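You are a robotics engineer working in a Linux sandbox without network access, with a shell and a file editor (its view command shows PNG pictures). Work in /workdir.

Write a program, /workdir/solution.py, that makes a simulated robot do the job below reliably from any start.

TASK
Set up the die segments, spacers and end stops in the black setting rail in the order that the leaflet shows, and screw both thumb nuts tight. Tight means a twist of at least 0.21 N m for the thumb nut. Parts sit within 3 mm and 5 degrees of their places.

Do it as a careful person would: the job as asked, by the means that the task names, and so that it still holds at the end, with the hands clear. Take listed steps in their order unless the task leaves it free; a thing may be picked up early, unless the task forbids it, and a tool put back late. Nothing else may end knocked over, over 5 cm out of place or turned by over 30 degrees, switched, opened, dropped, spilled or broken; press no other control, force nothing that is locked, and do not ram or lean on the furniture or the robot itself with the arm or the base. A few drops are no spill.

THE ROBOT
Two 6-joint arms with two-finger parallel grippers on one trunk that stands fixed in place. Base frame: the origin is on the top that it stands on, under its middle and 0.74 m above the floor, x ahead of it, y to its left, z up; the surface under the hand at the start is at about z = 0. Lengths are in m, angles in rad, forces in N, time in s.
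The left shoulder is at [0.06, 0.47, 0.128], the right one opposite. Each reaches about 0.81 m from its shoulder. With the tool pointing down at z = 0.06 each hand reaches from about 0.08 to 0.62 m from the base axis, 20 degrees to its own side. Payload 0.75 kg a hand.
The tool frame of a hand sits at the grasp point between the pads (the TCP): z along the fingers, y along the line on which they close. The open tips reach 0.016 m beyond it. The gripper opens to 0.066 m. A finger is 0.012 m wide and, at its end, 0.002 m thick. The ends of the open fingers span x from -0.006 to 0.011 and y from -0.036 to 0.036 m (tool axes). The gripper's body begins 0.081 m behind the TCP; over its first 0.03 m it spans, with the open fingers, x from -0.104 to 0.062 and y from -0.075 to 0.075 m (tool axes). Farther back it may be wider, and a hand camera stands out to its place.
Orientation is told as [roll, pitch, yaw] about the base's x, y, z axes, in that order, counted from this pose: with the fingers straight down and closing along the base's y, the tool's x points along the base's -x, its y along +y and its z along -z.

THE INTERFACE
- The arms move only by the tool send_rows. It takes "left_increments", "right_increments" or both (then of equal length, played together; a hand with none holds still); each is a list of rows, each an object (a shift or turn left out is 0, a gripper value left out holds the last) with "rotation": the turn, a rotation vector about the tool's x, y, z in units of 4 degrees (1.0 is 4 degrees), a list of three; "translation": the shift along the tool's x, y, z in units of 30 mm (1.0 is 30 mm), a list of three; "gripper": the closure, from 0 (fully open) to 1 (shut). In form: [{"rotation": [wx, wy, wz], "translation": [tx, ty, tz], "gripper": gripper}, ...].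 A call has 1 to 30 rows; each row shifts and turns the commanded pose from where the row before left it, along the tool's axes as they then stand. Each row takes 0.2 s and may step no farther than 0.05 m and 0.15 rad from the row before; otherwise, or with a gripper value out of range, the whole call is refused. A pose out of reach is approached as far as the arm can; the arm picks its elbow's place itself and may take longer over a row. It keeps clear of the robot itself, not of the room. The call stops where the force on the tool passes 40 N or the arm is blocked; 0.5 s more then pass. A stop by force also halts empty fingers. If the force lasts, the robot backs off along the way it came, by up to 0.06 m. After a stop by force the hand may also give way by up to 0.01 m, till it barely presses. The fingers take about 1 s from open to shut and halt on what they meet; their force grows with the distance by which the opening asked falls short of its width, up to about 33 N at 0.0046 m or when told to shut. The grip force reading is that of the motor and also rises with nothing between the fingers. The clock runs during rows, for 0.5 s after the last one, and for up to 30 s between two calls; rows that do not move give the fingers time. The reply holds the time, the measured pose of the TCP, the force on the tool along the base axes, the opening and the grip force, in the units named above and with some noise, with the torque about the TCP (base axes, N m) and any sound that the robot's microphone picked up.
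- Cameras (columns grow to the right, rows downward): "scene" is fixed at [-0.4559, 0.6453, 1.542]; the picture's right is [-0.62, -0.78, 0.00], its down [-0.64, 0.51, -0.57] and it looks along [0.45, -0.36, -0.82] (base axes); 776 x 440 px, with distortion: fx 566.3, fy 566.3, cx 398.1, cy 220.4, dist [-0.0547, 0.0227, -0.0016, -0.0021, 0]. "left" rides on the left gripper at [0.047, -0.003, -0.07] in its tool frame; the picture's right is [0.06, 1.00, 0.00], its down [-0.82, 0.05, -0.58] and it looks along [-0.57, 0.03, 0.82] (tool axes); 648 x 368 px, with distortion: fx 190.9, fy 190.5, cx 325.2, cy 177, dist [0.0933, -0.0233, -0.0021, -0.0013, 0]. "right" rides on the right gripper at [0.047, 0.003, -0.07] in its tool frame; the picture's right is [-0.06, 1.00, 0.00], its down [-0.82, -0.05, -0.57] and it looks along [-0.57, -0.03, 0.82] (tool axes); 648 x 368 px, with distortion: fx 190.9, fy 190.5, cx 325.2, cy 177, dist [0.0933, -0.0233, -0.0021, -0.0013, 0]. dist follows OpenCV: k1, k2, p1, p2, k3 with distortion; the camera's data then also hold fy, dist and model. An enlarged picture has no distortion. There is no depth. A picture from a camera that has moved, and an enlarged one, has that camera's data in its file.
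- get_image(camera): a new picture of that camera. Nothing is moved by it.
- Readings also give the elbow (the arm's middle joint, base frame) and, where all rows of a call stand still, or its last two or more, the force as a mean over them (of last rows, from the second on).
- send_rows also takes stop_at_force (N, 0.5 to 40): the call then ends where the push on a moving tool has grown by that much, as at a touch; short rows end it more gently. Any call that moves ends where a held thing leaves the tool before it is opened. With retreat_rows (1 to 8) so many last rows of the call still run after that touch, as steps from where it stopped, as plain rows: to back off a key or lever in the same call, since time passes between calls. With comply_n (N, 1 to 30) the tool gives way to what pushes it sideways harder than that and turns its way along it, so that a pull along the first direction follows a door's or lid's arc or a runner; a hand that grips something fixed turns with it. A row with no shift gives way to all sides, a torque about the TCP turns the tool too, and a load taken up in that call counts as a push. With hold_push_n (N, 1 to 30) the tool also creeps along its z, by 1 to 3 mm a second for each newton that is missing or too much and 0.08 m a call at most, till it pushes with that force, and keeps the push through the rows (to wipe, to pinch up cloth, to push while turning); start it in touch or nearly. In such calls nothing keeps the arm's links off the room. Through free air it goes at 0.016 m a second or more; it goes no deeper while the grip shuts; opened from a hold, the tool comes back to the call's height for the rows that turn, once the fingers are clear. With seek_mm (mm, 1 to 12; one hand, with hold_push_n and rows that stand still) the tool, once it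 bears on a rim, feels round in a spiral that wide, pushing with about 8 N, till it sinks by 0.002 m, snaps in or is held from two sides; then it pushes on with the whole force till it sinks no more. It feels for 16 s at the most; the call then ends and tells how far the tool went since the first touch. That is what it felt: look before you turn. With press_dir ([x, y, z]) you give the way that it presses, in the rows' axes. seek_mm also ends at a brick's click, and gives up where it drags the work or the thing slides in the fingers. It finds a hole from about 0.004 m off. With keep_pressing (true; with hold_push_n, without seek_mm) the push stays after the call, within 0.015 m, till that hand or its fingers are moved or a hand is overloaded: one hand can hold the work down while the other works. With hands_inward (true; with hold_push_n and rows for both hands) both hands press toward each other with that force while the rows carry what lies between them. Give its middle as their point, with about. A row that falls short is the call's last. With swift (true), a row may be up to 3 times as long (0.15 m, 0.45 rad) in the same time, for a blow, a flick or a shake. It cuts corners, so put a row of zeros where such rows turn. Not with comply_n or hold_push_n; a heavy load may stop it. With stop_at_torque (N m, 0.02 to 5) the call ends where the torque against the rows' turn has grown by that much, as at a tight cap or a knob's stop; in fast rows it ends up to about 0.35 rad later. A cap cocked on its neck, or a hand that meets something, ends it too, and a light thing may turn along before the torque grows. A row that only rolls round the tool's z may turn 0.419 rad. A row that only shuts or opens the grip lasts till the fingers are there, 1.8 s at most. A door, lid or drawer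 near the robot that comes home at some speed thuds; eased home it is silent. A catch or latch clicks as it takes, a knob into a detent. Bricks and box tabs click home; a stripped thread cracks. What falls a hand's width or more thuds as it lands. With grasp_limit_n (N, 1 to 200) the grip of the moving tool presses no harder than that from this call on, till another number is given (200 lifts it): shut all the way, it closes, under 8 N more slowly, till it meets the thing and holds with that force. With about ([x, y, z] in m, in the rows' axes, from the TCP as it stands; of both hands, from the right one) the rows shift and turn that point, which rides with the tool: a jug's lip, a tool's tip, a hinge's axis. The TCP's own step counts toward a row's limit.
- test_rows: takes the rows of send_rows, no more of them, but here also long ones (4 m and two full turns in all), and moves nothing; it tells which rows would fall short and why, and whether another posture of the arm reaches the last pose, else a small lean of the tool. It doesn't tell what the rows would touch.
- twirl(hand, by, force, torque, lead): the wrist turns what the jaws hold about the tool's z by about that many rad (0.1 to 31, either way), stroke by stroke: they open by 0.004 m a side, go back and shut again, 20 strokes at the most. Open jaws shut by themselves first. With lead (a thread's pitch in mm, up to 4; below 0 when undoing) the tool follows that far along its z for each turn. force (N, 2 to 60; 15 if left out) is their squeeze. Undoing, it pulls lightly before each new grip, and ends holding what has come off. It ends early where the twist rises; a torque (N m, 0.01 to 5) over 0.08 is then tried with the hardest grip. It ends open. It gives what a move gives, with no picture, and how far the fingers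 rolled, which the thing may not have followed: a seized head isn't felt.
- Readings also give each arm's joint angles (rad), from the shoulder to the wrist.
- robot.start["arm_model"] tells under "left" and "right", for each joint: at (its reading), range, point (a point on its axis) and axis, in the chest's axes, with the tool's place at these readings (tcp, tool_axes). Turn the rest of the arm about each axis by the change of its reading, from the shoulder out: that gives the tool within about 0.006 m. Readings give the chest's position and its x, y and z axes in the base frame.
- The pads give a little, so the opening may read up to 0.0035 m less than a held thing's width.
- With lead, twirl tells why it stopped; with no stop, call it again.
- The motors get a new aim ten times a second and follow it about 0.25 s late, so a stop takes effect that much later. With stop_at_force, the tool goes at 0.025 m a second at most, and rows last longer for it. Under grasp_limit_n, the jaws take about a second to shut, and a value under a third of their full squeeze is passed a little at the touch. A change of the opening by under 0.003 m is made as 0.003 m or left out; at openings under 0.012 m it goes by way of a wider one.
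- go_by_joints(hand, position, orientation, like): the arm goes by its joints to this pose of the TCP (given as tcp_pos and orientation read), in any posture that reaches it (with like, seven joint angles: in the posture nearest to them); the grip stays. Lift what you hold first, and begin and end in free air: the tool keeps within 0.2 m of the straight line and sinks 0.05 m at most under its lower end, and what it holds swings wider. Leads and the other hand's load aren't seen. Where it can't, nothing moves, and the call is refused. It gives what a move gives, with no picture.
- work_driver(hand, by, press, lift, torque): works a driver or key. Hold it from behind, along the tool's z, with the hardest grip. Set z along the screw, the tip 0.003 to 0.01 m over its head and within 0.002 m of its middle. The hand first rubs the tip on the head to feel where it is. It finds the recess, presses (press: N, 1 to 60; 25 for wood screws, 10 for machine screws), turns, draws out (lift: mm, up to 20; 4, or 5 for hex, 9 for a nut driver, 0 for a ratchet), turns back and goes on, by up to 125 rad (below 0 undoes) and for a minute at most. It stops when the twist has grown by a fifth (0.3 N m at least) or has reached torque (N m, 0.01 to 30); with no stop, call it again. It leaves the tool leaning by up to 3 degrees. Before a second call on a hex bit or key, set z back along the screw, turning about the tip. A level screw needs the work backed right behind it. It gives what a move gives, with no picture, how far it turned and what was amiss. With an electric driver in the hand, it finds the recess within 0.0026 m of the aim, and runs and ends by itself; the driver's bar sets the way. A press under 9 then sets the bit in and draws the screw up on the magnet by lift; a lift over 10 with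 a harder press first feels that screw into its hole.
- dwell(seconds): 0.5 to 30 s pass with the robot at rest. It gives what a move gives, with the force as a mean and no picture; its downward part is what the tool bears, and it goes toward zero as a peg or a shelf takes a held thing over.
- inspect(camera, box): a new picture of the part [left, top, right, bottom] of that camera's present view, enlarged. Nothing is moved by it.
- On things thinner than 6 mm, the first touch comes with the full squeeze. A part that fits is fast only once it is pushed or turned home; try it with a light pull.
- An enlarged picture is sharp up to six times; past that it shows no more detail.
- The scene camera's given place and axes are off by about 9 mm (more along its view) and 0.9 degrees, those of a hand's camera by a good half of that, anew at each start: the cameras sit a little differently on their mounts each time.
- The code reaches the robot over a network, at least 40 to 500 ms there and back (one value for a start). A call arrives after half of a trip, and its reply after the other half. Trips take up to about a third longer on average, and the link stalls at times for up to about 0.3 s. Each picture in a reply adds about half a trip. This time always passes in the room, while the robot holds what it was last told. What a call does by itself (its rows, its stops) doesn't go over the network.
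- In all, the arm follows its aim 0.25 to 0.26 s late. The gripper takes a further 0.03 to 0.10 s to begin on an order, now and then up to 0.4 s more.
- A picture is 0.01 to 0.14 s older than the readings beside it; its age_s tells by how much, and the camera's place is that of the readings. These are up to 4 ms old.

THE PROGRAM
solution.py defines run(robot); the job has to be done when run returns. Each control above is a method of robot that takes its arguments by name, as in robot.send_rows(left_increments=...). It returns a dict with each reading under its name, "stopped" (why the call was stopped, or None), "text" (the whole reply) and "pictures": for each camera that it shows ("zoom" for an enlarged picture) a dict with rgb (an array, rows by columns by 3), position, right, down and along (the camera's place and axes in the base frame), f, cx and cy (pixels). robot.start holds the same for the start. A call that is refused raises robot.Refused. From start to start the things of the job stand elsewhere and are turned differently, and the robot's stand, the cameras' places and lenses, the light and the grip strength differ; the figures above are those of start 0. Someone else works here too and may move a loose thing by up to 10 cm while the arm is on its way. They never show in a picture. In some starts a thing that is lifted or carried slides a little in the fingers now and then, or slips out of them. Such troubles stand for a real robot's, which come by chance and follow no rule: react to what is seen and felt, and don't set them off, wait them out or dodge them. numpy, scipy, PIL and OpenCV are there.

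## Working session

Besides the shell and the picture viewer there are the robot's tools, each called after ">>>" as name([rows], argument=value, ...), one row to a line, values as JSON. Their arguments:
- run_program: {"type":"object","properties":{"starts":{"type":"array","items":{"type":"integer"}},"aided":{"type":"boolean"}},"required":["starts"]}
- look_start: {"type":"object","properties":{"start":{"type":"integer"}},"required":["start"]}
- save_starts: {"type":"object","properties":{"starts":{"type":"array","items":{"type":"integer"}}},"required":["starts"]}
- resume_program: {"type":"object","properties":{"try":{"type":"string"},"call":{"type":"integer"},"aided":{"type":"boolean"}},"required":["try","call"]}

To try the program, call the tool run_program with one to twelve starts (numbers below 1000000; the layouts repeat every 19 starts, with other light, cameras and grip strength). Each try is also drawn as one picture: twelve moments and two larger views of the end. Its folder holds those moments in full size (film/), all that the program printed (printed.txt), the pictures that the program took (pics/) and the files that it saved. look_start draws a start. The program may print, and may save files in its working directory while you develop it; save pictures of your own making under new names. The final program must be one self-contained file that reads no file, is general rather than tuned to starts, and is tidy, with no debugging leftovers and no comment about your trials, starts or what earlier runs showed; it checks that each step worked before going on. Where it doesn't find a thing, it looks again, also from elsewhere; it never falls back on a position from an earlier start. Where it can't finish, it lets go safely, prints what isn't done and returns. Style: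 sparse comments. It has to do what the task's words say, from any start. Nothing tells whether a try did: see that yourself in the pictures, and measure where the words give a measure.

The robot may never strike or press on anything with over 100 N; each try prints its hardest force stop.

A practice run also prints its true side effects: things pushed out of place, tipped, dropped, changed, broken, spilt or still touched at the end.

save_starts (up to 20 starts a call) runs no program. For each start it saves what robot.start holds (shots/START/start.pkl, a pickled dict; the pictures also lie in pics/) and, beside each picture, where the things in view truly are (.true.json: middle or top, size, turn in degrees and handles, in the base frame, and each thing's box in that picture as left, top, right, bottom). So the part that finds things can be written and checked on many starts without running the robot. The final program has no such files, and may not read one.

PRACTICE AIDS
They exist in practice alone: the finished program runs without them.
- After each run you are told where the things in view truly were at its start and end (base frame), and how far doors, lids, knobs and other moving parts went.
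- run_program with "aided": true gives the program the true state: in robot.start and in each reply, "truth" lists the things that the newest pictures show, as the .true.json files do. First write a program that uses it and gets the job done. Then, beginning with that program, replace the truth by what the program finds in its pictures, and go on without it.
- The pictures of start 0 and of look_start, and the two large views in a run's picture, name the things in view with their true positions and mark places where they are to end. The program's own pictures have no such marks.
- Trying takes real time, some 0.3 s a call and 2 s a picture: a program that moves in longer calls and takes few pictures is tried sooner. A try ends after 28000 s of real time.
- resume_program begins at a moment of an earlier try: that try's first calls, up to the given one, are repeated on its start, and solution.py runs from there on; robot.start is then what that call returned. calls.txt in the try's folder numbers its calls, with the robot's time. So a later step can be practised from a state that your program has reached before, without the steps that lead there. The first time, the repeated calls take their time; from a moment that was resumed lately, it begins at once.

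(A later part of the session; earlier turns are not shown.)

```bash
cd /workdir && cat w/src/a_geom.py w/src/b_shapes.py w/src/c_vision.py
```

```text
"""Sets up die segments, spacers and end stops in the setting rail and tightens the thumb nuts.

Each arm calibrates itself against the rail. The parts are found by fitting their shapes to the
hand cameras' pictures, and are regripped on the table where one grip cannot bring them home.
Lengths are in mm. The world frame is the rail's: x along it from left to right, y away from
the robot, z up from the table.
"""
import itertools
from collections import Counter
from functools import cached_property, lru_cache

import cv2
import numpy as np
from numpy.lib.stride_tricks import sliding_window_view
from scipy import ndimage, sparse
from scipy.optimize import least_squares
from scipy.spatial import ConvexHull
from scipy.spatial.transform import Rotation

EX, EY, EZ = np.eye(3)
DEG = np.pi / 180


class Failed(Exception):
    """A step did not work out."""


# ---------------------------------------------------------------- geometry

def norm(v):
    return np.linalg.norm(v, axis=-1)


def unit(v):
    return v / (norm(v)[..., None] + 1e-12)


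def rot(vector):
    return cv2.Rodrigues(np.array(vector, float))[0]


def rotvec(T):
    return Rotation.from_matrix(T[..., :3, :3]).as_rotvec()


def turn(x=0.0, y=0.0, z=0.0):
    return rot(z * EZ) @ rot(y * EY) @ rot(x * EX)


def pose(p=(0, 0, 0), R=np.eye(3)):
    T = np.eye(4)
    T[:3, :3], T[:3, 3] = R, p
    return T


def inv(T):
    return pose(-T[:3, 3] @ T[:3, :3], T[:3, :3].T)


def at(T, points):
    return np.asarray(points) @ T[:3, :3].T + T[:3, 3]


def nudge(T, step, pivot):
    """T shifted by step[:3] and turned by step[3:] about the pivot."""
    R = rot(step[3:])
    return pose(pivot + step[:3] + R @ (T[:3, 3] - pivot), R @ T[:3, :3])


def apart(A, B):
    return np.r_[A[:3, 3] - B[:3, 3], rotvec(A @ inv(B))]


def lattice(*axes):
    return np.stack(np.meshgrid(*axes, indexing="ij"), -1).reshape(-1, len(axes))


def spread(low, high, step):
    return np.linspace(low, high, max(2, int(round((high - low) / step)) + 1))


def sphere(count):
    z = 1 - (2 * np.arange(count) + 1) / count
    angle = np.arange(count) * np.pi * (3 - np.sqrt(5))
    return np.c_[np.sqrt(1 - z * z)[:, None] * np.c_[np.cos(angle), np.sin(angle)], z]


def points_along(lines, counts):
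    line = np.repeat(np.arange(len(lines)), counts)
    share = (np.arange(counts.sum()) - np.repeat(np.cumsum(counts) - counts, counts) + 0.5) / counts[line]
    ways = lines[line, 1] - lines[line, 0]
    return lines[line, 0] + share[:, None] * ways, unit(ways)
# ---------------------------------------------------------------- shapes

ASPECTS = sphere(250)


def mirrored(half):
    return half + [(-y, z) for y, z in half[::-1] if y]


def circle(radius, z, count=16, x=0.0, y=0.0):
    angles = (np.arange(count) + 0.5) * 2 * np.pi / count
    return [(x + radius * np.cos(a), y + radius * np.sin(a), z) for a in angles]


class Shape:
    """Convex solids for hiding and collisions, edges for fitting, and paint for telling apart."""

    def __init__(self, name, colour="dark"):
        self.name, self.colour = name, colour
        self.band, self.lean = None, 0.0
        self.solids, self.corners, self.edges, self.cylinders = [], [], [], []

    def hull(self, points):
        points = np.array(points, float)
        self.solids.append(np.unique(ConvexHull(points).equations.round(5), axis=0))
        self.corners.append(points)
        return self

    def bar(self, profile, x0, x1):
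        return self.hull([(x, y, z) for x in (x0, x1) for y, z in profile])

    def box(self, xs, ys, zs):
        return self.hull(lattice(xs, ys, zs))

    def loop(self, points):
        self.edges += zip(points, points[1:] + points[:1])

    def outline(self, profile, x0, x1):
        self.edges += [((x0, y, z), (x1, y, z)) for y, z in profile]
        for x in (x0, x1):
            self.loop([(x, y, z) for y, z in profile])

    @cached_property
    def bounds(self):
        corners = np.concatenate(self.corners)
        return np.array([corners.min(0), corners.max(0)])

    @cached_property
    def middle(self):
        return self.bounds.mean(0)

    @cached_property
    def radius(self):
        return norm(np.concatenate(self.corners) - self.middle).max()

    @cached_property
    def lines(self):
        return np.array(self.edges, float)

    @cached_property
    def skin(self):
        """Points on the surface, some 4 mm apart, and their normals."""
        grid = lattice(*(spread(a + 1.5, b - 1.5, 4) for a, b in self.bounds.T))
        points, normals = [], []
        for planes in self.solids:
            for plane in planes:
                height = grid @ plane[:3] + plane[3]
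                on = (grid - height[:, None] * plane[:3])[np.abs(height + 0.1) < 2]
                on = on[(on @ planes[:, :3].T + planes[:, 3]).max(1) < 0.01]
                on = on[self.distance(on + 0.3 * plane[:3]) > 0.1]
                points += list(on)
                normals += [plane[:3]] * len(on)
        return np.array(points), np.array(normals)

    @cached_property
    def cloud(self):
        return np.concatenate([self.skin[0][::3], self.lines[:, 0], self.lines.mean(1)])

    @cached_property
    def aspects(self):
        """Edge and surface points round the middle, and how much each shows from each aspect."""
        edges, ways = points_along(self.lines, np.rint(norm(self.lines[:, 1] - self.lines[:, 0]) / 4).astype(int))
        skin, normals = self.skin
        banded = bool(self.band) & (np.abs(normals[:, 1]) > 0.99) & (np.abs(skin[:, 2] - 49.6) < 8.4)
        eyes = self.middle + 230 * ASPECTS
        shown = np.array([~self.hides(eye, edges) for eye in eyes])
        area = np.array([~self.hides(eye, skin) * np.maximum((unit(eye - skin) * normals).sum(1), 0) for eye in eyes])
        return edges - self.middle, ways, skin - self.middle, banded, shown, 16 * area

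    def lines_from(self, eye):
        flanks = []
        for x, y, z0, z1, radius in self.cylinders:
            towards = np.arctan2(eye[1] - y, eye[0] - x)
            half = np.arccos(radius / max(radius, np.hypot(eye[0] - x, eye[1] - y)))
            flanks += [[(x + radius * np.cos(a), y + radius * np.sin(a), z) for z in (z0, z1)]
                       for a in (towards - half, towards + half)]
        return np.concatenate([self.lines, flanks]) if flanks else self.lines

    def distance(self, points):
        return np.min([(planes[:, :3] @ points.T + planes[:, 3:]).max(0) for planes in self.solids], 0)

    def hides(self, eye, points, margin=-0.15):
        rays = points - eye
        share = np.clip(rays @ (self.middle - eye) / (rays * rays).sum(1), 0, 1)
        near = norm(eye + share[:, None] * rays - self.middle) < self.radius + 2 * abs(margin)
        hidden = np.zeros(len(points), bool)
        rays = rays[near].T
        for planes in self.solids if near.any() else ():
            slope = planes[:, :3] @ rays + 1e-9
            cut = (margin - planes[:, 3] - planes[:, :3] @ eye)[:, None] / slope
            enter = np.where(slope < 0, cut, 0).max(0, initial=0)
            hidden[near] |= enter < np.where(slope > 0, cut, 1).min(0, initial=1)
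        return hidden


class Body:
    def __init__(self, shape, T=np.eye(4), margin=-0.15):
        self.shape, self.T, self.margin = shape, T, margin

    @property
    def middle(self):
        return at(self.T, self.shape.middle)

    def hides(self, eye, points):
        back = inv(self.T)
        return self.shape.hides(at(back, eye), at(back, points), self.margin)

    def distance(self, points):
        return self.shape.distance(at(inv(self.T), points))


TANG = [(5.5, 0), (6.2, 0.7)]
RAIL_TOP, STUD_X, STUD_TOP = 28.0, 159.8, 92.0


def make_die(colour, length):
    side, vee = {"yellow": (8, 4), "blue": (10, 6), "green": (12, 8)}[colour]
    side, end, root = side - 0.1, length / 2, 61 - 1.036 * vee
    die = Shape(f"{colour} {length} mm die segment")
    die.band, die.lean = colour, (12.9 - side) / 38
    shoulder = [(12.9, 15), (12.9, 22.8), (side, 26)]
    die.outline(mirrored(TANG + [(6.2, 15)] + shoulder + [(side, 61), (vee, 61), (0, root)]), -end, end)
    die.bar(mirrored(TANG + [(6.2, 50)]), -end, end).bar(mirrored(shoulder), -end, end)
    for s in (1, -1):
        die.bar([(-s, 20), (s * side, 20), (s * side, 61), (s * vee, 61), (-s, root - 1.036)], -end, end)
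        die.loop([(x * (end - 0.8), s * side, z) for x, z in ((-1, 41.2), (1, 41.2), (1, 58), (-1, 58))])
    return die


def make_block(name, colour, length, tang, height):
    block, end = Shape(name, colour), length / 2
    block.outline(mirrored(TANG + [(6.2, tang), (12.9, tang), (12.9, height)]), -end, end)
    block.bar(mirrored(TANG + [(6.2, 20)]), -end, end)
    return block.box((-end, end), (-12.9, 12.9), (tang, height))


def make_stop():
    stop = make_block("end stop", "orange", 36, 8, 53.9)
    stop.loop(circle(4.8, 53.9))
    return stop


def make_nut():
    nut = Shape("thumb nut", "yellow")
    for radius, z, count in ((14.85, 18, 24), (14.85, 6, 24), (4.3, 18, 12)):
        nut.loop(circle(radius, z, count))
    nut.cylinders.append((0, 0, 6, 18, 14.85))
    return nut.hull(circle(14.85, 6) + circle(14.85, 18)).hull(circle(9, 0, 8) + circle(9, 7, 8))


def add_channel(shape, x0, x1, middle):
    wall = [(24, 0), (24, 27.9), (7.9, 27.9), (6.8, 26.8)]
    shape.outline([(middle + y, z) for y, z in mirrored(wall + [(6.8, 10)])], x0, x1)
    shape.box((x0, x1), (middle - 24, middle + 24), (0, 10))
    for s in (1, -1):
        shape.bar([(middle + s * y, z) for y, z in wall + [(6.8, 0)]], x0, x1)


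def make_rail():
    rail = Shape("rail")
    add_channel(rail, -190, 190, 0)
    rail.edges += [((-190, -24, z), (190, -24, z)) for z in (8, 24.6)]
    rail.edges.append(((-182, -24, 28), (-182, -9, 28)))
    for x, s in itertools.product((-120, 120), (1, -1)):
        lug = [(s * 24, 0), (s * 41.8, 0), (s * 41.8, 5.8), (s * 24, 5.8)]
        rail.bar(lug, x - 13.7, x + 13.7).outline(lug, x - 13.7, x + 13.7)
    for x in (-STUD_X, STUD_X):
        rail.cylinders.append((x, 0, 30, STUD_TOP - 2, 3.95))
        rail.hull(circle(3.9, 0, 8, x) + circle(3.9, STUD_TOP - 1, 8, x))
        rail.loop(circle(3.15, STUD_TOP, 12, x))
    return rail


def add_rack(shape, x0, x1):
    floor = mirrored([(18.5, 0), (18.5, 5.8)])
    shape.bar(floor, x0, x1).outline(floor, x0, x1)
    for middle in (-42.5, 42.5):
        add_channel(shape, x0, x1, middle)
    return shape


@lru_cache(maxsize=None)
def make_fingers(opening):
    """The tool frame's origin lies between the fingers, 16 mm behind the middle of their tips."""
    fingers = Shape("fingers")
    tip = [(5, -0.15, 16), (-5, -0.15, 16), (5, 1.3, 16), (-5, 1.3, 16)]
    root = [(13, 4, -25), (-20, 4, -25), (13, 20, -25), (-20, 20, -25)]
    heel = [(20, 7.5, -60), (-30, 7.5, -60), (20, 34, -40), (-25, 34, -40)]
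    for s in (1, -1):
        p = (np.array(tip + root + heel) + opening / 2 * EY) * (1, s, 1)
        fingers.hull(p[:8]).hull(p[4:])
        fingers.edges += [(p[0], p[1]), (p[1], p[5]), (p[2], p[6])]
    return fingers


COLOURS = ("yellow", "blue", "green")
DIES = {(colour, length): make_die(colour, length) for colour in COLOURS for length in (15, 25, 40, 60)}
SPACER, STOP, NUT = make_block("spacer", "dark", 20, 15, 42.8), make_stop(), make_nut()
RAIL = Body(make_rail())
RACKS = [Body(add_rack(Shape("rack", "grey"), x, x + 250)) for x in (-470, 220)]
FIXTURE = add_rack(add_rack(make_rail(), -470, -220), 220, 470)


PARTS = [*DIES.values(), SPACER, STOP, NUT]
LEAFLET = Shape("leaflet", "white").bar([(0, 0), (135, 265), (193, 0)], -210, 210)
POST = Shape("camera post").hull(circle(48, 0) + circle(48, 700))
PEDESTAL = Shape("arm base").hull(circle(110, 0, 8) + circle(110, 10, 8) + circle(100, 23, 8))
PEDESTAL.hull(circle(68, 0) + circle(68, 80)).hull(circle(55, 0) + circle(55, 160))
STRANGER = Shape("unknown thing").hull(circle(25, 0, 8) + circle(25, 60, 8))
TABLE = np.array([[-600, -420], [600, 380]])
# ---------------------------------------------------------------- pictures and edge fitting

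class View:
    """An undistorted picture, its camera's pose T and the robot's own bodies in its way."""

    def __init__(self, picture):
        self.rgb, self.f = picture["rgb"], picture["f"]
        self.centre = np.array([picture["cx"], picture["cy"]]) - 0.5
        self.size = np.array(self.rgb.shape[1::-1])
        self.valid = None
        if "dist" in picture:
            old, new = (np.array([[self.f, 0, self.centre[0]], [0, fy, self.centre[1]], [0, 0, 1]])
                        for fy in (picture["fy"], self.f))
            source = cv2.initUndistortRectifyMap(old, np.array(picture["dist"]), None, new,
                                                 self.rgb.shape[1::-1], cv2.CV_32FC2)[0]
            self.rgb = cv2.remap(self.rgb, source, None, cv2.INTER_CUBIC, borderMode=cv2.BORDER_REPLICATE)
            self.valid = ((source > 2) & (source < self.size - 3)).all(2)
        axes = np.array([picture["right"], picture["down"], picture["along"]]).T
        self.read = pose(1000 * np.array(picture["position"]), Rotation.from_matrix(axes).as_matrix())
        self.T, self.q, self.table, self.screens = self.read, None, None, []

    @property
    def eye(self):
        return self.T[:3, 3]

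    def project(self, points):
        local = (points - self.eye) @ self.T[:3, :3]
        return local[..., :2] / np.maximum(local[..., 2:], 1) * self.f + self.centre

    def sees(self, points, bodies=()):
        uv = self.project(points)
        seen = ((uv > 3) & (uv < self.size - 4)).all(1) & (norm(uv - self.centre) < 1.6 * self.f)
        if self.valid is not None:
            seen[seen] = self.valid[tuple(uv[seen, ::-1].astype(int).T)]
        for body in (*self.screens, *bodies):
            seen[seen] = ~body.hides(self.eye, points[seen])
        return seen

    def tones(self, blur=0.7):
        return cv2.GaussianBlur(cv2.LUT(self.rgb, TONE_CURVE), (0, 0), blur)

    def table_colour(self):
        pixels = self.rgb[::4, ::4].reshape(-1, 3).astype(np.float32)
        r, g, b = pixels.T
        wood = (r > 70) & (g < r) & (g > 0.72 * r) & (b < 0.9 * g) & (b > 0.55 * g)
        return np.median(pixels[wood], 0) if wood.mean() > 0.08 else None


TONE_CURVE = 16 * np.sqrt(np.arange(256, dtype=np.float32) + 4)


def pick(image, uv):
    return cv2.remap(image, uv.astype(np.float32), None, cv2.INTER_LINEAR, borderMode=cv2.BORDER_REPLICATE)


def edge_points(view, body, others, spacing):
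    """Visible points on the body's edges, their pixels and the edges' normals in the picture."""
    lines = at(body.T, body.shape.lines_from(at(inv(body.T), view.eye)))
    lengths = norm(lines[:, 1] - lines[:, 0]) * view.f / norm(lines.mean(1) - view.eye)
    points, ways = points_along(lines, np.minimum(lengths / spacing + 0.8, 250).astype(int))
    seen = view.sees(points, [body, *others])
    points, uv = points[seen], view.project(points[seen])
    tangents = unit(view.project(points + 0.1 * ways[seen]) - uv)
    return points, uv, tangents[:, ::-1] * (-1, 1)


def edges_across(tones, uv, normals, reach):
    """Offsets and strengths of the four strongest edges on each normal."""
    steps = np.arange(-reach - 1, reach + 2)
    line = uv[:, None] + steps[:, None] * normals[:, None]
    profile = sum(pick(tones, line + side * normals[:, None, ::-1] * (1, -1)) for side in (-1.5, 0, 1.5)) / 3
    slope = np.sqrt((np.diff(profile, axis=1) ** 2).mean(2))
    before, here, after = slope[:, :-2], slope[:, 1:-1], slope[:, 2:]
    strength = np.where((here >= before) & (here > after) & (here > 2.5), here, 0)
    offset = steps[1:-2] + 0.5 + 0.5 * (before - after) / np.minimum(before + after - 2 * here, -1e-6)
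    best = np.argsort(-strength, 1)[:, :4]
    strength, offset = np.take_along_axis(strength, best, 1), np.take_along_axis(offset, best, 1)
    return np.where(strength > 0.15 * strength[:, :1], offset, 1e3), strength


class Fit(Body):
    """A shape's pose refined on the edges in some views.

    slack holds the pose's expected error (three shifts and three turns about the pivot, along
    the given axes), reaches the shrinking search widths in mm."""

    def __init__(self, shape, T, views, others, slack, reaches, pivot=None, axes=np.eye(3)):
        super().__init__(shape, T)
        pivot = self.middle if pivot is None else pivot
        anchor = at(inv(T), pivot)
        frame = np.kron(np.eye(2), axes)
        prior = frame @ np.diag(np.array(slack, float) ** -2) @ frame.T
        tones = [view.tones() for view in views]
        self.count, self.support, self.information = 0, 0.0, np.zeros((6, 6))
        for reach in reaches:
            found = [self._search(view, tone, others, reach) for view, tone in zip(views, tones)]
            found = [entry for entry in found if entry]
            for softness in np.geomspace(0.6, 0.25, 4) if found else ():
                centre = at(self.T, anchor)
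                rows, misses, weights, hits = map(np.concatenate, zip(*(
                    self._linearise(centre, softness, *entry) for entry in found)))
                self.information = rows.T @ (rows * weights[:, None])
                pull = rows.T @ (weights * misses) + prior @ np.r_[centre - pivot, rotvec(self.T @ inv(T))]
                self.T = nudge(self.T, -np.linalg.solve(self.information + prior, pull), centre)
                self.count, self.support = len(hits), hits.mean()

    def _search(self, view, tones, others, reach):
        points, uv, normals = edge_points(view, self, others, 5 if view.valid is not None else 8)
        if len(points) < 4:
            return None
        width = int(np.clip(np.ceil(reach * view.f / np.median(norm(points - view.eye))), 2, 40))
        return view, at(inv(self.T), points), uv, normals, width, *edges_across(tones, uv, normals, width)

    def _linearise(self, centre, softness, view, local, uv, normals, width, offsets, strengths):
        points = at(self.T, local)
        misses = ((view.project(points) - uv) * normals).sum(1)[:, None] - offsets
        nearest = np.arange(len(uv)), np.abs(misses).argmin(1)
        misses, strengths = misses[nearest], strengths[nearest]
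        seen = (points - view.eye) @ view.T[:3, :3]
        slopes = np.c_[normals, -(normals * seen[:, :2]).sum(1) / seen[:, 2]] * view.f / seen[:, 2:]
        slopes = slopes @ view.T[:3, :3].T
        scale = max(softness * width, 0.5)
        weights = np.minimum(strengths / 12, 1) / (1 + (misses / scale) ** 2) ** 2 / (2 * scale) ** 2
        hits = (np.abs(misses) < np.maximum(0.7, 0.3 * view.f / seen[:, 2])) * np.clip(strengths / 6, 0, 1)
        return np.c_[slopes, np.cross(points - centre, slopes)], misses, weights, hits


def best_poses(body, moves, views, blur, count=1):
    """The body's poses after those of the rigid moves that lay its edges best on the views'."""
    score = np.zeros(len(moves))
    for view in views:
        points, _, normals = edge_points(view, body, (), 12)
        if len(points) < 4:
            continue
        tones = view.tones(blur)
        gx, gy = cv2.Sobel(tones, -1, 1, 0) / 8, cv2.Sobel(tones, -1, 0, 1) / 8
        field = np.dstack([(gx * gx - gy * gy).mean(2), (2 * gx * gy).mean(2)])
        field /= (gx * gx + gy * gy).mean(2)[..., None] + 30 / blur ** 2
        wanted = np.c_[normals[:, 0] ** 2 - normals[:, 1] ** 2, 2 * normals.prod(1)]
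        for i in range(0, len(moves), 500):
            some = moves[i:i + 500]
            moved = points @ some[:, :3, :3].transpose(0, 2, 1) + some[:, None, :3, 3]
            score[i:i + 500] += (pick(field, view.project(moved)) * wanted).sum((1, 2))
    return [moves[i] @ body.T for i in np.argsort(-score)[:count]]


def paints(rgb, table):
    """Masks of the pixels' paints, judged against the table's colour."""
    r, g, b = np.moveaxis((rgb.astype(np.float32) + 2) / table * np.float32([1, 0.86, 0.66]), -1, 0)
    top = np.maximum(np.maximum(r, g), b)
    masks = {
        "table": (r > 0.5) & (abs(g / r - 0.86) < 0.07) & (abs(b / r - 0.65) < 0.11),
        "yellow": (r > 0.25) & (g > 0.58 * r) & (g < 1.02 * r) & (b < 0.58 * g),
        "orange": (r > 0.3) & (g <= 0.58 * r) & (b < 0.5 * r),
        "green": (g > 0.12) & (g > 1.1 * r) & (g > 1.25 * b),
        "blue": (b > 0.15) & (b > 1.35 * r) & (b > 1.3 * g),
        "teal": (g > 0.08) & (g > 1.3 * r) & (b > 0.8 * g) & (b <= 1.3 * g),
    }
    masks["dark"] = (top < 0.45) & ~np.any(list(masks.values()), 0)
    return masks


def fixture_guesses(view):
    """Likely poses of the rail, from matching its and the racks' footprint in a plan view."""
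    cell = 5.0
    xs, ys = np.arange(-100, 800, cell), np.arange(-800, 800, cell)
    plan = lattice(xs, ys, [20.0])
    pixels = lattice(np.arange(view.size[1]), np.arange(view.size[0]))[:, ::-1]
    rays = at(view.T, 300 * np.c_[(pixels - view.centre) / view.f, np.ones(len(pixels))])
    clutter = np.where(paints(view.rgb, view.table)["table"], -1, 1) * view.sees(rays).reshape(view.size[::-1])
    templates = []
    for yaw in np.arange(-120, -59, 3) * DEG:
        x, y, _ = np.abs(lattice(np.arange(-64, 65), np.arange(-100, 101), [0]) * cell @ turn(z=yaw)).T
        gap = np.minimum(np.maximum(x - 190, y - 26), np.maximum(abs(x - 345) - 125, y - 68))
        weight = ((gap < 0) * 2.0 - (gap < 30)) * np.where(x < 230, 2, 1)
        templates.append((yaw, weight.reshape(129, 201).astype(np.float32)))
    guesses = []
    for tilt in lattice(*[np.arange(-6, 7, 3) * DEG] * 2, [0]):
        error = nudge(np.eye(4), np.r_[0, 0, 0, tilt], view.eye)
        top = pick(clutter.astype(np.float32), view.project(at(error, plan)).reshape(len(xs), len(ys), 2))
        matches = []
        for yaw, template in templates:
            _, score, _, (j, i) = cv2.minMaxLoc(cv2.matchTemplate(top, template, cv2.TM_CCORR))
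            matches.append((score, error @ pose((xs[i + 64], ys[j + 100], 0), turn(z=yaw))))
        guesses.append(max(matches, key=lambda match: match[0]))
    return [T for _, T in sorted(guesses, key=lambda guess: -guess[0])[:6]]


def fit_fixture(view, T, wobble):
    """Fits rail and racks in a view whose direction may be off by the wobble."""
    turns = lattice(*[spread(-wobble, wobble, 0.012)] * 3)
    moves = np.array([nudge(np.eye(4), np.r_[0, 0, 0, w], view.eye) for w in turns])
    T = best_poses(Body(FIXTURE, T), moves, [view], 1.5)[0]
    return Fit(FIXTURE, T, [view], (), [15] * 3 + [0.1] * 3, (10, 7, 4, 2, 1), view.eye)
```

```bash
cd /workdir && cat w/src/d_find.py w/src/i_bench.py
```

```text
# ---------------------------------------------------------------- finding the parts

# How much a pixel's paint speaks for a surface of some paint; None stands for any other pixel.
PLAIN_ODDS = {"dark": {"dark": 1, "table": -2, None: -0.6},
              "yellow": {"yellow": 2, "table": -1.5, None: -1},
              "orange": {"orange": 2, "table": -2, None: -1}}
LUMP_ODDS = {"dark": 1, "yellow": 1.5, "blue": 2.5, "green": 2.5, "orange": 1.5, "table": -3, None: -1}


def odds_map(masks, odds):
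    return np.select([masks[paint] for paint in odds if paint], [odds[paint] for paint in odds if paint],
                     odds[None]).astype(np.float32)


def look_up(image, uv):
    return image[tuple(np.rint(uv[:, ::-1]).astype(int).T)]


def backed(view, points, bodies):
    """Whether known things, or the room beyond the table, lie behind the points."""
    rays = points - view.eye
    ground = view.eye + rays * view.eye[2] / np.maximum(-rays[:, 2:], 1)
    found = ((ground[:, :2] < TABLE[0]) | (ground[:, :2] > TABLE[1])).any(1)
    for body in bodies:
        found[~found] = Body(body.shape, body.T, 1.5).hides(view.eye, ground[~found])
    return found


def find_leaflet(views):
    xs, ys = np.arange(-600, 600, 3.0), np.arange(30, 380, 3.0)
    plan = lattice(xs, ys, [0.0])
    bare = np.zeros(len(plan), np.float32)
    for view in views:
        seen = view.sees(plan)
        bare[seen] += look_up(paints(view.rgb, view.table)["table"], view.project(plan[seen]))
    bare = np.minimum(bare, 3).reshape(len(xs), len(ys)).T
    rim = np.r_[lattice(spread(-210, 210, 10), [0]), lattice([-210, 210], spread(0, 100, 10))]
    outward = np.where(np.abs(rim[:, :1]) < 210, (0, -6), np.sign(rim) * (6, 0))
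    places, best = lattice(spread(-300, 300, 4), spread(70, 260, 3)), []
    for yaw in np.arange(-20, 21) * DEG:
        outer, inner = (pick(bare, (places[:, None] + (rim + s * outward) @ turn(z=-yaw)[:2, :2] - plan[0, :2]) / 3)
                        for s in (1, -1))
        score = (outer - inner).sum(1)
        best.append((score.max(), yaw, *places[score > score.max() - 3].mean(0)))
    _, yaw, x, y = max(best)
    return Body(LEAFLET, pose((x, y, 0), turn(z=yaw)))


def find_lumps(views, known, nearest):
    """Points, with their weights, that the views show to be filled and no known body explains."""
    cells = lattice(np.arange(-594, 595, 6.0), np.arange(nearest, 330, 6.0), np.arange(9, 70, 7.5))
    maps = [odds_map(paints(view.rgb, view.table), LUMP_ODDS) for view in views]
    for bodies in ((), known):
        for body in bodies:
            cells = cells[body.distance(cells) > 4]
        score = np.zeros(len(cells))
        for view, odds in zip(views, maps):
            seen = view.sees(cells, bodies)
            votes = look_up(odds, view.project(cells[seen]))
            if bodies:
                votes[(votes == 1) & backed(view, cells[seen], bodies)] = 0.5
                alike = [body for body in bodies if body.shape.colour in PLAIN_ODDS]
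                votes[(votes > 0) & backed(view, cells[seen], alike)] = 0
            else:
                votes[votes == -1] = 0
            score[seen] += votes * np.minimum(350 / norm(cells[seen] - view.eye), 1)
        cells, score = cells[score > 1.2], score[score > 1.2]
    return cells, score


def densest(cells, weights):
    """The middle and weight of the heaviest lump."""
    index = np.rint((cells[:, :2] - cells[:, :2].min(0)) / 6).astype(int)
    plan = np.zeros(index.max(0) + 1)
    np.add.at(plan, tuple(index.T), weights)
    middle = cells[ndimage.gaussian_filter(plan, 1.5, mode="constant")[tuple(index.T)].argmax()]
    for _ in range(2):
        near = norm(cells[:, :2] - middle[:2]) < 25
        middle = np.average(cells[near], 0, weights[near])
    return middle, weights[near].sum()


class Patch:
    """What a view shows round a point, redrawn to scale as edge directions and paints."""

    CELL, HALF, SHIFT = 1.5, 46, 14

    def __init__(self, view, middle, known):
        self.view, self.range = view, norm(middle - view.eye)
        along = unit(middle - view.eye)
        right = unit(np.cross(view.T[:3, 1], along))
        self.middle, self.axes = middle, np.c_[right, np.cross(along, right), along]
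        self.size = 2 * self.HALF + 1
        steps = (np.arange(3 * self.size) - 3 * self.HALF - 1) * self.CELL / 3
        points = (middle + lattice(steps, steps) @ self.axes.T[1::-1]).reshape(len(steps), -1, 3)
        uv, points = view.project(points), points[1::3, 1::3].reshape(-1, 3)
        blur = max(0.3 * view.f / self.range, 0.5)
        self.shown = view.sees(points).reshape(self.size, -1)
        self.clear = view.sees(points, known).reshape(self.size, -1)
        self.backed = backed(view, points, known).reshape(self.size, -1)
        self.masks = paints(pick(cv2.GaussianBlur(view.rgb, (0, 0), blur), uv), view.table)
        tones = pick(view.tones(blur), uv)
        gx, gy = cv2.Sobel(tones, -1, 1, 0) / 8, cv2.Sobel(tones, -1, 0, 1) / 8
        energy = (gx * gx + gy * gy).mean(2) + 8
        self.edges = [self._shrink(cv2.GaussianBlur(part.mean(2) / energy, (0, 0), 1.2)) * self.shown
                      for part in (gx * gx - gy * gy, 2 * gx * gy)]

    def _shrink(self, image):
        return cv2.resize(image, (self.size, self.size), interpolation=cv2.INTER_AREA)

    def amount(self, paint):
        """The area near the middle that has this paint."""
        return (self._shrink(np.float32(self.masks[paint])) * self.clear)[16:-16, 16:-16].sum() * self.CELL ** 2

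    def paint_odds(self, shape):
        plain = self._shrink(odds_map(self.masks, PLAIN_ODDS[shape.colour]))
        plain[(plain > 0) & self.backed] *= 0.4 if shape.colour == "dark" else 1
        band = self._shrink(odds_map(self.masks, {shape.band or "dark": 3, None: -1.5}))
        return plain * self.clear, band * self.clear

    def flatten(self, offsets):
        local = offsets @ self.axes
        return local[..., :2] * self.range / (self.range + local[..., 2:]) / self.CELL

    def match(self, shape, turns, shifts):
        """Scores of the shape for each turn and each shift of its middle."""
        points, ways, skin, banded, edge_shown, area = shape.aspects
        aspect = (-self.axes[:, 2] @ turns @ ASPECTS.T).argmax(1)
        edge_uv, ahead, skin_uv = (self.flatten(p @ turns.transpose(0, 2, 1)) for p in (points, points + ways, skin))
        tx, ty = np.moveaxis(ahead - edge_uv, -1, 0)
        length = 22 * edge_shown[aspect] / (np.hypot(tx, ty) + 1e-6)
        room = self.HALF - self.SHIFT
        side = 2 * room + 1
        edge_at, skin_at = ((np.clip(np.rint(uv), -room, room).astype(int) + room) @ (1, side)
                            for uv in (edge_uv, skin_uv))
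        columns = np.c_[edge_at, edge_at + side ** 2, skin_at + (2 + banded) * side ** 2]
        weights = np.c_[(ty * ty - tx * tx) * length, -2 * tx * ty * length, area[aspect]].astype(np.float32)
        used = weights != 0
        templates = sparse.csr_matrix((weights[used], columns[used], np.r_[0, used.sum(1).cumsum()]),
                                      (len(turns), 4 * side ** 2))
        width = 2 * self.SHIFT + 1
        windows = sliding_window_view(np.float32([*self.edges, *self.paint_odds(shape)]), (width, width), (1, 2))
        moved = np.clip(np.rint(self.flatten(shifts)), -self.SHIFT, self.SHIFT).astype(int) + self.SHIFT
        return (templates @ windows.reshape(-1, width ** 2))[:, moved @ (1, width)]

    def paint_score(self, body):
        """The evidence of the paints for a body, and the most that there could be."""
        _, _, skin, banded, _, area = body.shape.aspects
        area = area[(-self.axes[:, 2] @ body.T[:3, :3] @ ASPECTS.T).argmax()]
        uv = np.clip(self.flatten(at(body.T, skin + body.shape.middle) - self.middle) + self.HALF, 0, self.size - 1)
        plain, band = (look_up(odds, uv) for odds in self.paint_odds(body.shape))
        return np.where(banded, band, plain) @ area, look_up(self.clear, uv) @ area


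def rests(shape):
    """The ways in which a shape can lie on the table."""
    sides = [np.eye(3), turn(x=np.pi), turn(x=np.pi / 2 + shape.lean)]
    return sides if shape is NUT else sides + [turn(y=np.pi / 2)]


RESTING, LEANING = ("upright", "lying"), ("leaning",)


@lru_cache(maxsize=None)
def trial_turns(shape, posture):
    yaws = np.array([turn(z=a) for a in np.arange(0, 360, 6) * DEG])
    distinct = yaws[:1 if shape is NUT else 30]
    if posture == "upright":
        return distinct
    if posture == "lying":
        return np.concatenate([(yaws if rest[2, 2] > -0.9 else distinct) @ rest for rest in rests(shape)[1:]])
    return np.concatenate([rot(unit(np.cross(EZ, up)) * np.arccos(up[2])) @ distinct[::2] for up in sphere(320)])


def overlap(body, others):
    """How deep the body lies in the table or in other bodies."""
    points = at(body.T, [*body.shape.cloud, body.shape.middle])
    near = [other for other in others if other.distance(body.middle[None]) < body.shape.radius]
    return -min([points[:, 2].min()] + [other.distance(points).min() for other in near])


def likely_bodies(patches, shapes, posture):
    """The best few distinct guesses at what the patches show."""
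    middle, shifts = patches[0].middle, lattice(*[np.arange(-20, 21, 2.0)] * 3)
    shifts = shifts[norm(shifts) < 21]
    guesses = []
    for shape in shapes:
        every = trial_turns(shape, posture)
        for turns in np.array_split(every, len(every) // 1000 + 1):
            score = sum(patch.match(shape, turns, shifts) for patch in patches)
            depth = (turns[:, 2] @ (np.concatenate(shape.corners) - shape.middle).T).min(1)
            score[depth[:, None] + middle[2] + shifts[:, 2] < -3] = -1e6
            for i in np.argsort(-score.max(1))[:6]:
                T = pose(middle + shifts[score[i].argmax()], turns[i]) @ pose(-shape.middle)
                guesses.append((score[i].max(), Body(shape, T)))
    guesses.sort(key=lambda guess: -guess[0])
    chosen = []
    for score, guess in guesses:
        rivals = [body for body in chosen if body.shape is guess.shape]
        if score > 0.6 * guesses[0][0] and len(rivals) < 3 and all(
                np.abs(rival.distance(at(guess.T, guess.shape.cloud))).max() > 5 for rival in rivals):
            chosen.append(guess)
    return chosen[:5 if posture == "upright" else 10]


def identify(middle, views, known, shapes, postures):
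    """The part that best explains what the views show near a point, or None."""
    ball = middle + 25 * sphere(40) * (1, 1, 0.6) + 5 * EZ
    worth = [(view.sees(ball, known).mean() - 0.45) * view.f / norm(middle - view.eye) for view in views]
    views = [views[i] for i in np.argsort(worth)[::-1][:5] if worth[i] > max(0.04, 0.15 * max(worth))]
    if len(views) < 2:
        return None
    patches = [Patch(view, middle, known) for view in views]
    shapes = [shape for shape in shapes if sum(patch.amount(shape.band or shape.colour) for patch in patches) > 30]
    best, fits = None, []
    for posture in postures:
        slack = [4] * 3 + [0.15 if posture == "leaning" else 0.05] * 3
        for guess in likely_bodies(patches, shapes, posture):
            fit = Fit(guess.shape, guess.T, views, known, slack, (4, 2.5, 1.5, 0.8))
            evidence, area = np.sum([patch.paint_score(fit) for patch in patches], 0)
            fit.paint = evidence / (area + 1)  #D
            fit.merit = evidence + 3 * area * (fit.support - 0.35) - 1e5 * (abs(overlap(fit, known)) > 3.5)
            fits.append(fit)
        best = max(fits, key=lambda fit: fit.merit, default=None)
        if best and best.merit > 0 and best.support > 0.58:
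            break
    if best: best.fits = fits  #D
    log_identify(middle, views, best, postures[0])  #D
    return Body(best.shape, best.T) if best and best.merit > 0 and best.support > 0.42 else None


# ---------------------------------------------------------------- keeping track of the table

def above(arm, tool):
    """A pose over the given one in which the hand and its load clear everything on the table."""
    points = hand_cloud(FULL_OPENING)
    if arm.held:
        points = np.r_[points, at(arm.held.T, arm.held.shape.cloud)]
    for _ in range(2):
        tool = arm.eased(pose(max(CARRY_HEIGHT - at(tool, points)[:, 2].min(), 0) * EZ) @ tool)
    return tool


class Bench:
    """What stands where, and the arms' ways round it."""

    def __init__(self, robot):
        self.arms = left, right = Arm(robot, "left"), Arm(robot, "right")
        left.other, right.other = right, left
        self.fixed, self.parts, self.strangers = [RAIL, *RACKS], [], []
        self.wanted = Counter()

    def explore(self):
        left, right = self.arms
        right.swing(station(right, 340, *PARK))
        seen = {arm: calibrate(arm) for arm in self.arms}
        for arm, views in seen.items():
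            for view in views:
                arm.register(view)
        views = seen[left] + seen[right]
        self.leaflet = find_leaflet(views)
        self.fixed += [self.leaflet, Body(POST, pose((left.cal.base @ inv(left.shoulder))[:3, 3] * (1, 1, 0)))]
        self.fixed += [Body(PEDESTAL, pose(arm.base * (1, 1, 0))) for arm in self.arms]
        return views

    def known(self, but=None):
        return [body for body in self.fixed + self.parts if body is not but]

    def obstacles(self, but=None):
        return self.known(but) + [Body(STRANGER, pose(middle * (1, 1, 0))) for middle, mass in self.strangers if mass > 200]

    def missing(self):
        return list(self.wanted - Counter(part.shape for part in self.parts))

    def rise(self, arm):
        tool = arm.tool
        top = above(arm, tool)
        height = top[2, 3] - tool[2, 3]
        if height > 8:
            arm.glide(backed_off(tool, min(height, 30)), top, pace=20)

    def park(self, arm):
        if np.abs(arm.q - arm.park).max() > 0.1:
            self.travel(arm, arm.cal.tool(arm.park), alone=False)

    def travel(self, arm, tool, alone=True):
        if alone:
            self.park(arm.other)
        self.rise(arm)
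        goal, obstacles = arm.cal.joints(tool), self.obstacles() + arm.other.bodies()
        points = hand_cloud(FULL_OPENING)
        if arm.held:
            points = np.r_[points, at(arm.held.T, arm.held.shape.cloud)]

        def worth(detour):
            path = arc(arm.q, goal, 30, detour)
            gaps = clearances(placed(np.array([arm.cal.tool(q) for q in path]), points), obstacles).min(1)
            return -(np.maximum(18 - gaps, 0) ** 2).sum() - 0.1 * norm(detour) - 1e4 * (min(q[2] for q in path) < 0.4)

        detours = ((0, 0, 0), (-50, 0, 20), (-110, 0, 50), (-170, 0, 110), (70, 0, 30))
        arm.swing(goal, max(detours, key=worth))

    def viewpoints(self, arm, point):
        """Costs, tool poses and directions from which the arm can look at a point."""
        camera = arm.cal.camera_in_tool[:3, 3]
        ray = unit((8, 0, 16) - camera)
        tools, directions = [], []
        for heading, slope, yaw in lattice(np.arange(0, 360, 30), [48, 68], np.arange(0, 360, 30)) * DEG:
            direction, R = turn(y=-slope, z=heading)[:, 0], turn(z=yaw) @ DOWN
            R = rot(unit(np.cross(direction, R @ ray)) * np.arccos(-direction @ R @ ray)) @ R
            tools.append(pose(point + 235 * direction - R @ camera, R))
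            directions.append(direction)
        tools = np.array(tools)
        points = placed(tools, hand_cloud(FULL_OPENING))
        safe = (clearances(points, self.obstacles() + arm.other.bodies()) > 22).all(1) & (points[..., 2] > 105).all(1)
        cost = np.where(safe, arm.strain(tools) + np.arccos(np.clip(-tools[:, 2, 2], -1, 1)), np.inf)
        for body in self.fixed[3:]:
            cost[body.hides(point + 10 * EZ, point + 235 * np.array(directions))] += 3
        return cost, tools, np.array(directions)

    def look_round(self, point, count=3):
        """Wide and enlarged views of a point from several sides."""
        options = {arm: self.viewpoints(arm, point) for arm in self.arms}
        arm = max(self.arms, key=lambda arm: (options[arm][0] < 2.5).sum())
        cost, tools, directions = options[arm]
        views = []
        while len(views) < 2 * count and np.isfinite(cost.min()):
            best = (cost + 0.2 * norm(rotvec(tools @ inv(arm.tool)))).argmin()
            self.travel(arm, tools[best])
            views += [arm.photo(), arm.photo(point, 55)]
            likeness = directions @ directions[best]
            cost = np.where(likeness > np.cos(22 * DEG), np.inf, cost + 4 * np.maximum(likeness - 0.6, 0))
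        return views

    def survey(self):
        views = []
        for arm in self.arms:
            self.park(arm.other)
            self.park(arm)
            for place in SURVEY[::-1]:
                self.travel(arm, arm.cal.tool(station(arm, (arm.shoulder @ inv(arm.cal.base))[0, 3], *place)))
                views.append(arm.photo())
        return views

    def vanished(self, views):
        """Forgets the parts in whose place the views show bare table, and gives them."""
        tables = [(view, paints(view.rgb, view.table)["table"]) for view in views if view.valid is not None]
        gone = []
        for part in self.parts:
            core = part.middle + 0.5 * (at(part.T, part.shape.cloud[::4]) - part.middle)
            shares = [look_up(table, view.project(core[view.sees(core)])).sum() / len(core)
                      for view, table in tables if norm(part.middle - view.eye) < 450]
            if max(shares, default=0) > 0.6:
                gone.append(part)
                log('  vanished', part.shape.name, part.middle, shares)  #D
        self.parts = [part for part in self.parts if part not in gone]
        return gone

    def admit(self, part):
        alike = [other for other in self.parts if other.shape is part.shape]
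        if len(alike) >= max(self.wanted[part.shape], 1):
            self.parts.remove(min(alike, key=lambda other: norm(other.middle - part.middle)))
        self.parts.append(part)

    def take_stock(self, views):
        """Identifies what the views show beyond the known things; notes the rest as strangers."""
        self.vanished(views)
        wide = [view for view in views if view.valid is not None]
        for least in (150, 30):
            cells, weights = find_lumps(wide, self.known(), self.arms[0].base[1] - 40)
            self.strangers = []
            while len(cells) and (lump := densest(cells, weights))[1] > least:
                part = identify(lump[0], views, self.known(), PARTS, RESTING) if self.missing() or lump[1] > 150 else None
                left = norm(cells[:, :2] - lump[0][:2]) > (8 if part else 25)
                if part:
                    self.admit(part)
                    left &= part.distance(cells) > 12
                else:
                    self.strangers.append(lump)
                cells, weights = cells[left], weights[left]
        log('  stock', len(self.parts), 'missing', [shape.name for shape in self.missing()], 'strangers', self.strangers)  #D

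    def search(self, views):
        """Takes stock, and looks more closely at strangers while a part is missing."""
        examined = []
        self.take_stock(views)
        while self.missing() and len(examined) < 5:
            fresh = [middle for middle, _ in self.strangers if all(norm(middle - old) > 15 for old in examined)]
            if not fresh:
                break
            examined.append(fresh[0])
            views = views + self.look_round(fresh[0])
            self.take_stock(views)
            for middle, _ in self.strangers:
                if self.missing() and norm(middle - fresh[0]) < 45:
                    part = identify(middle, views, self.known(), self.missing(), LEANING)
                    if part:
                        self.admit(part)
                        self.take_stock(views)
                        break
```

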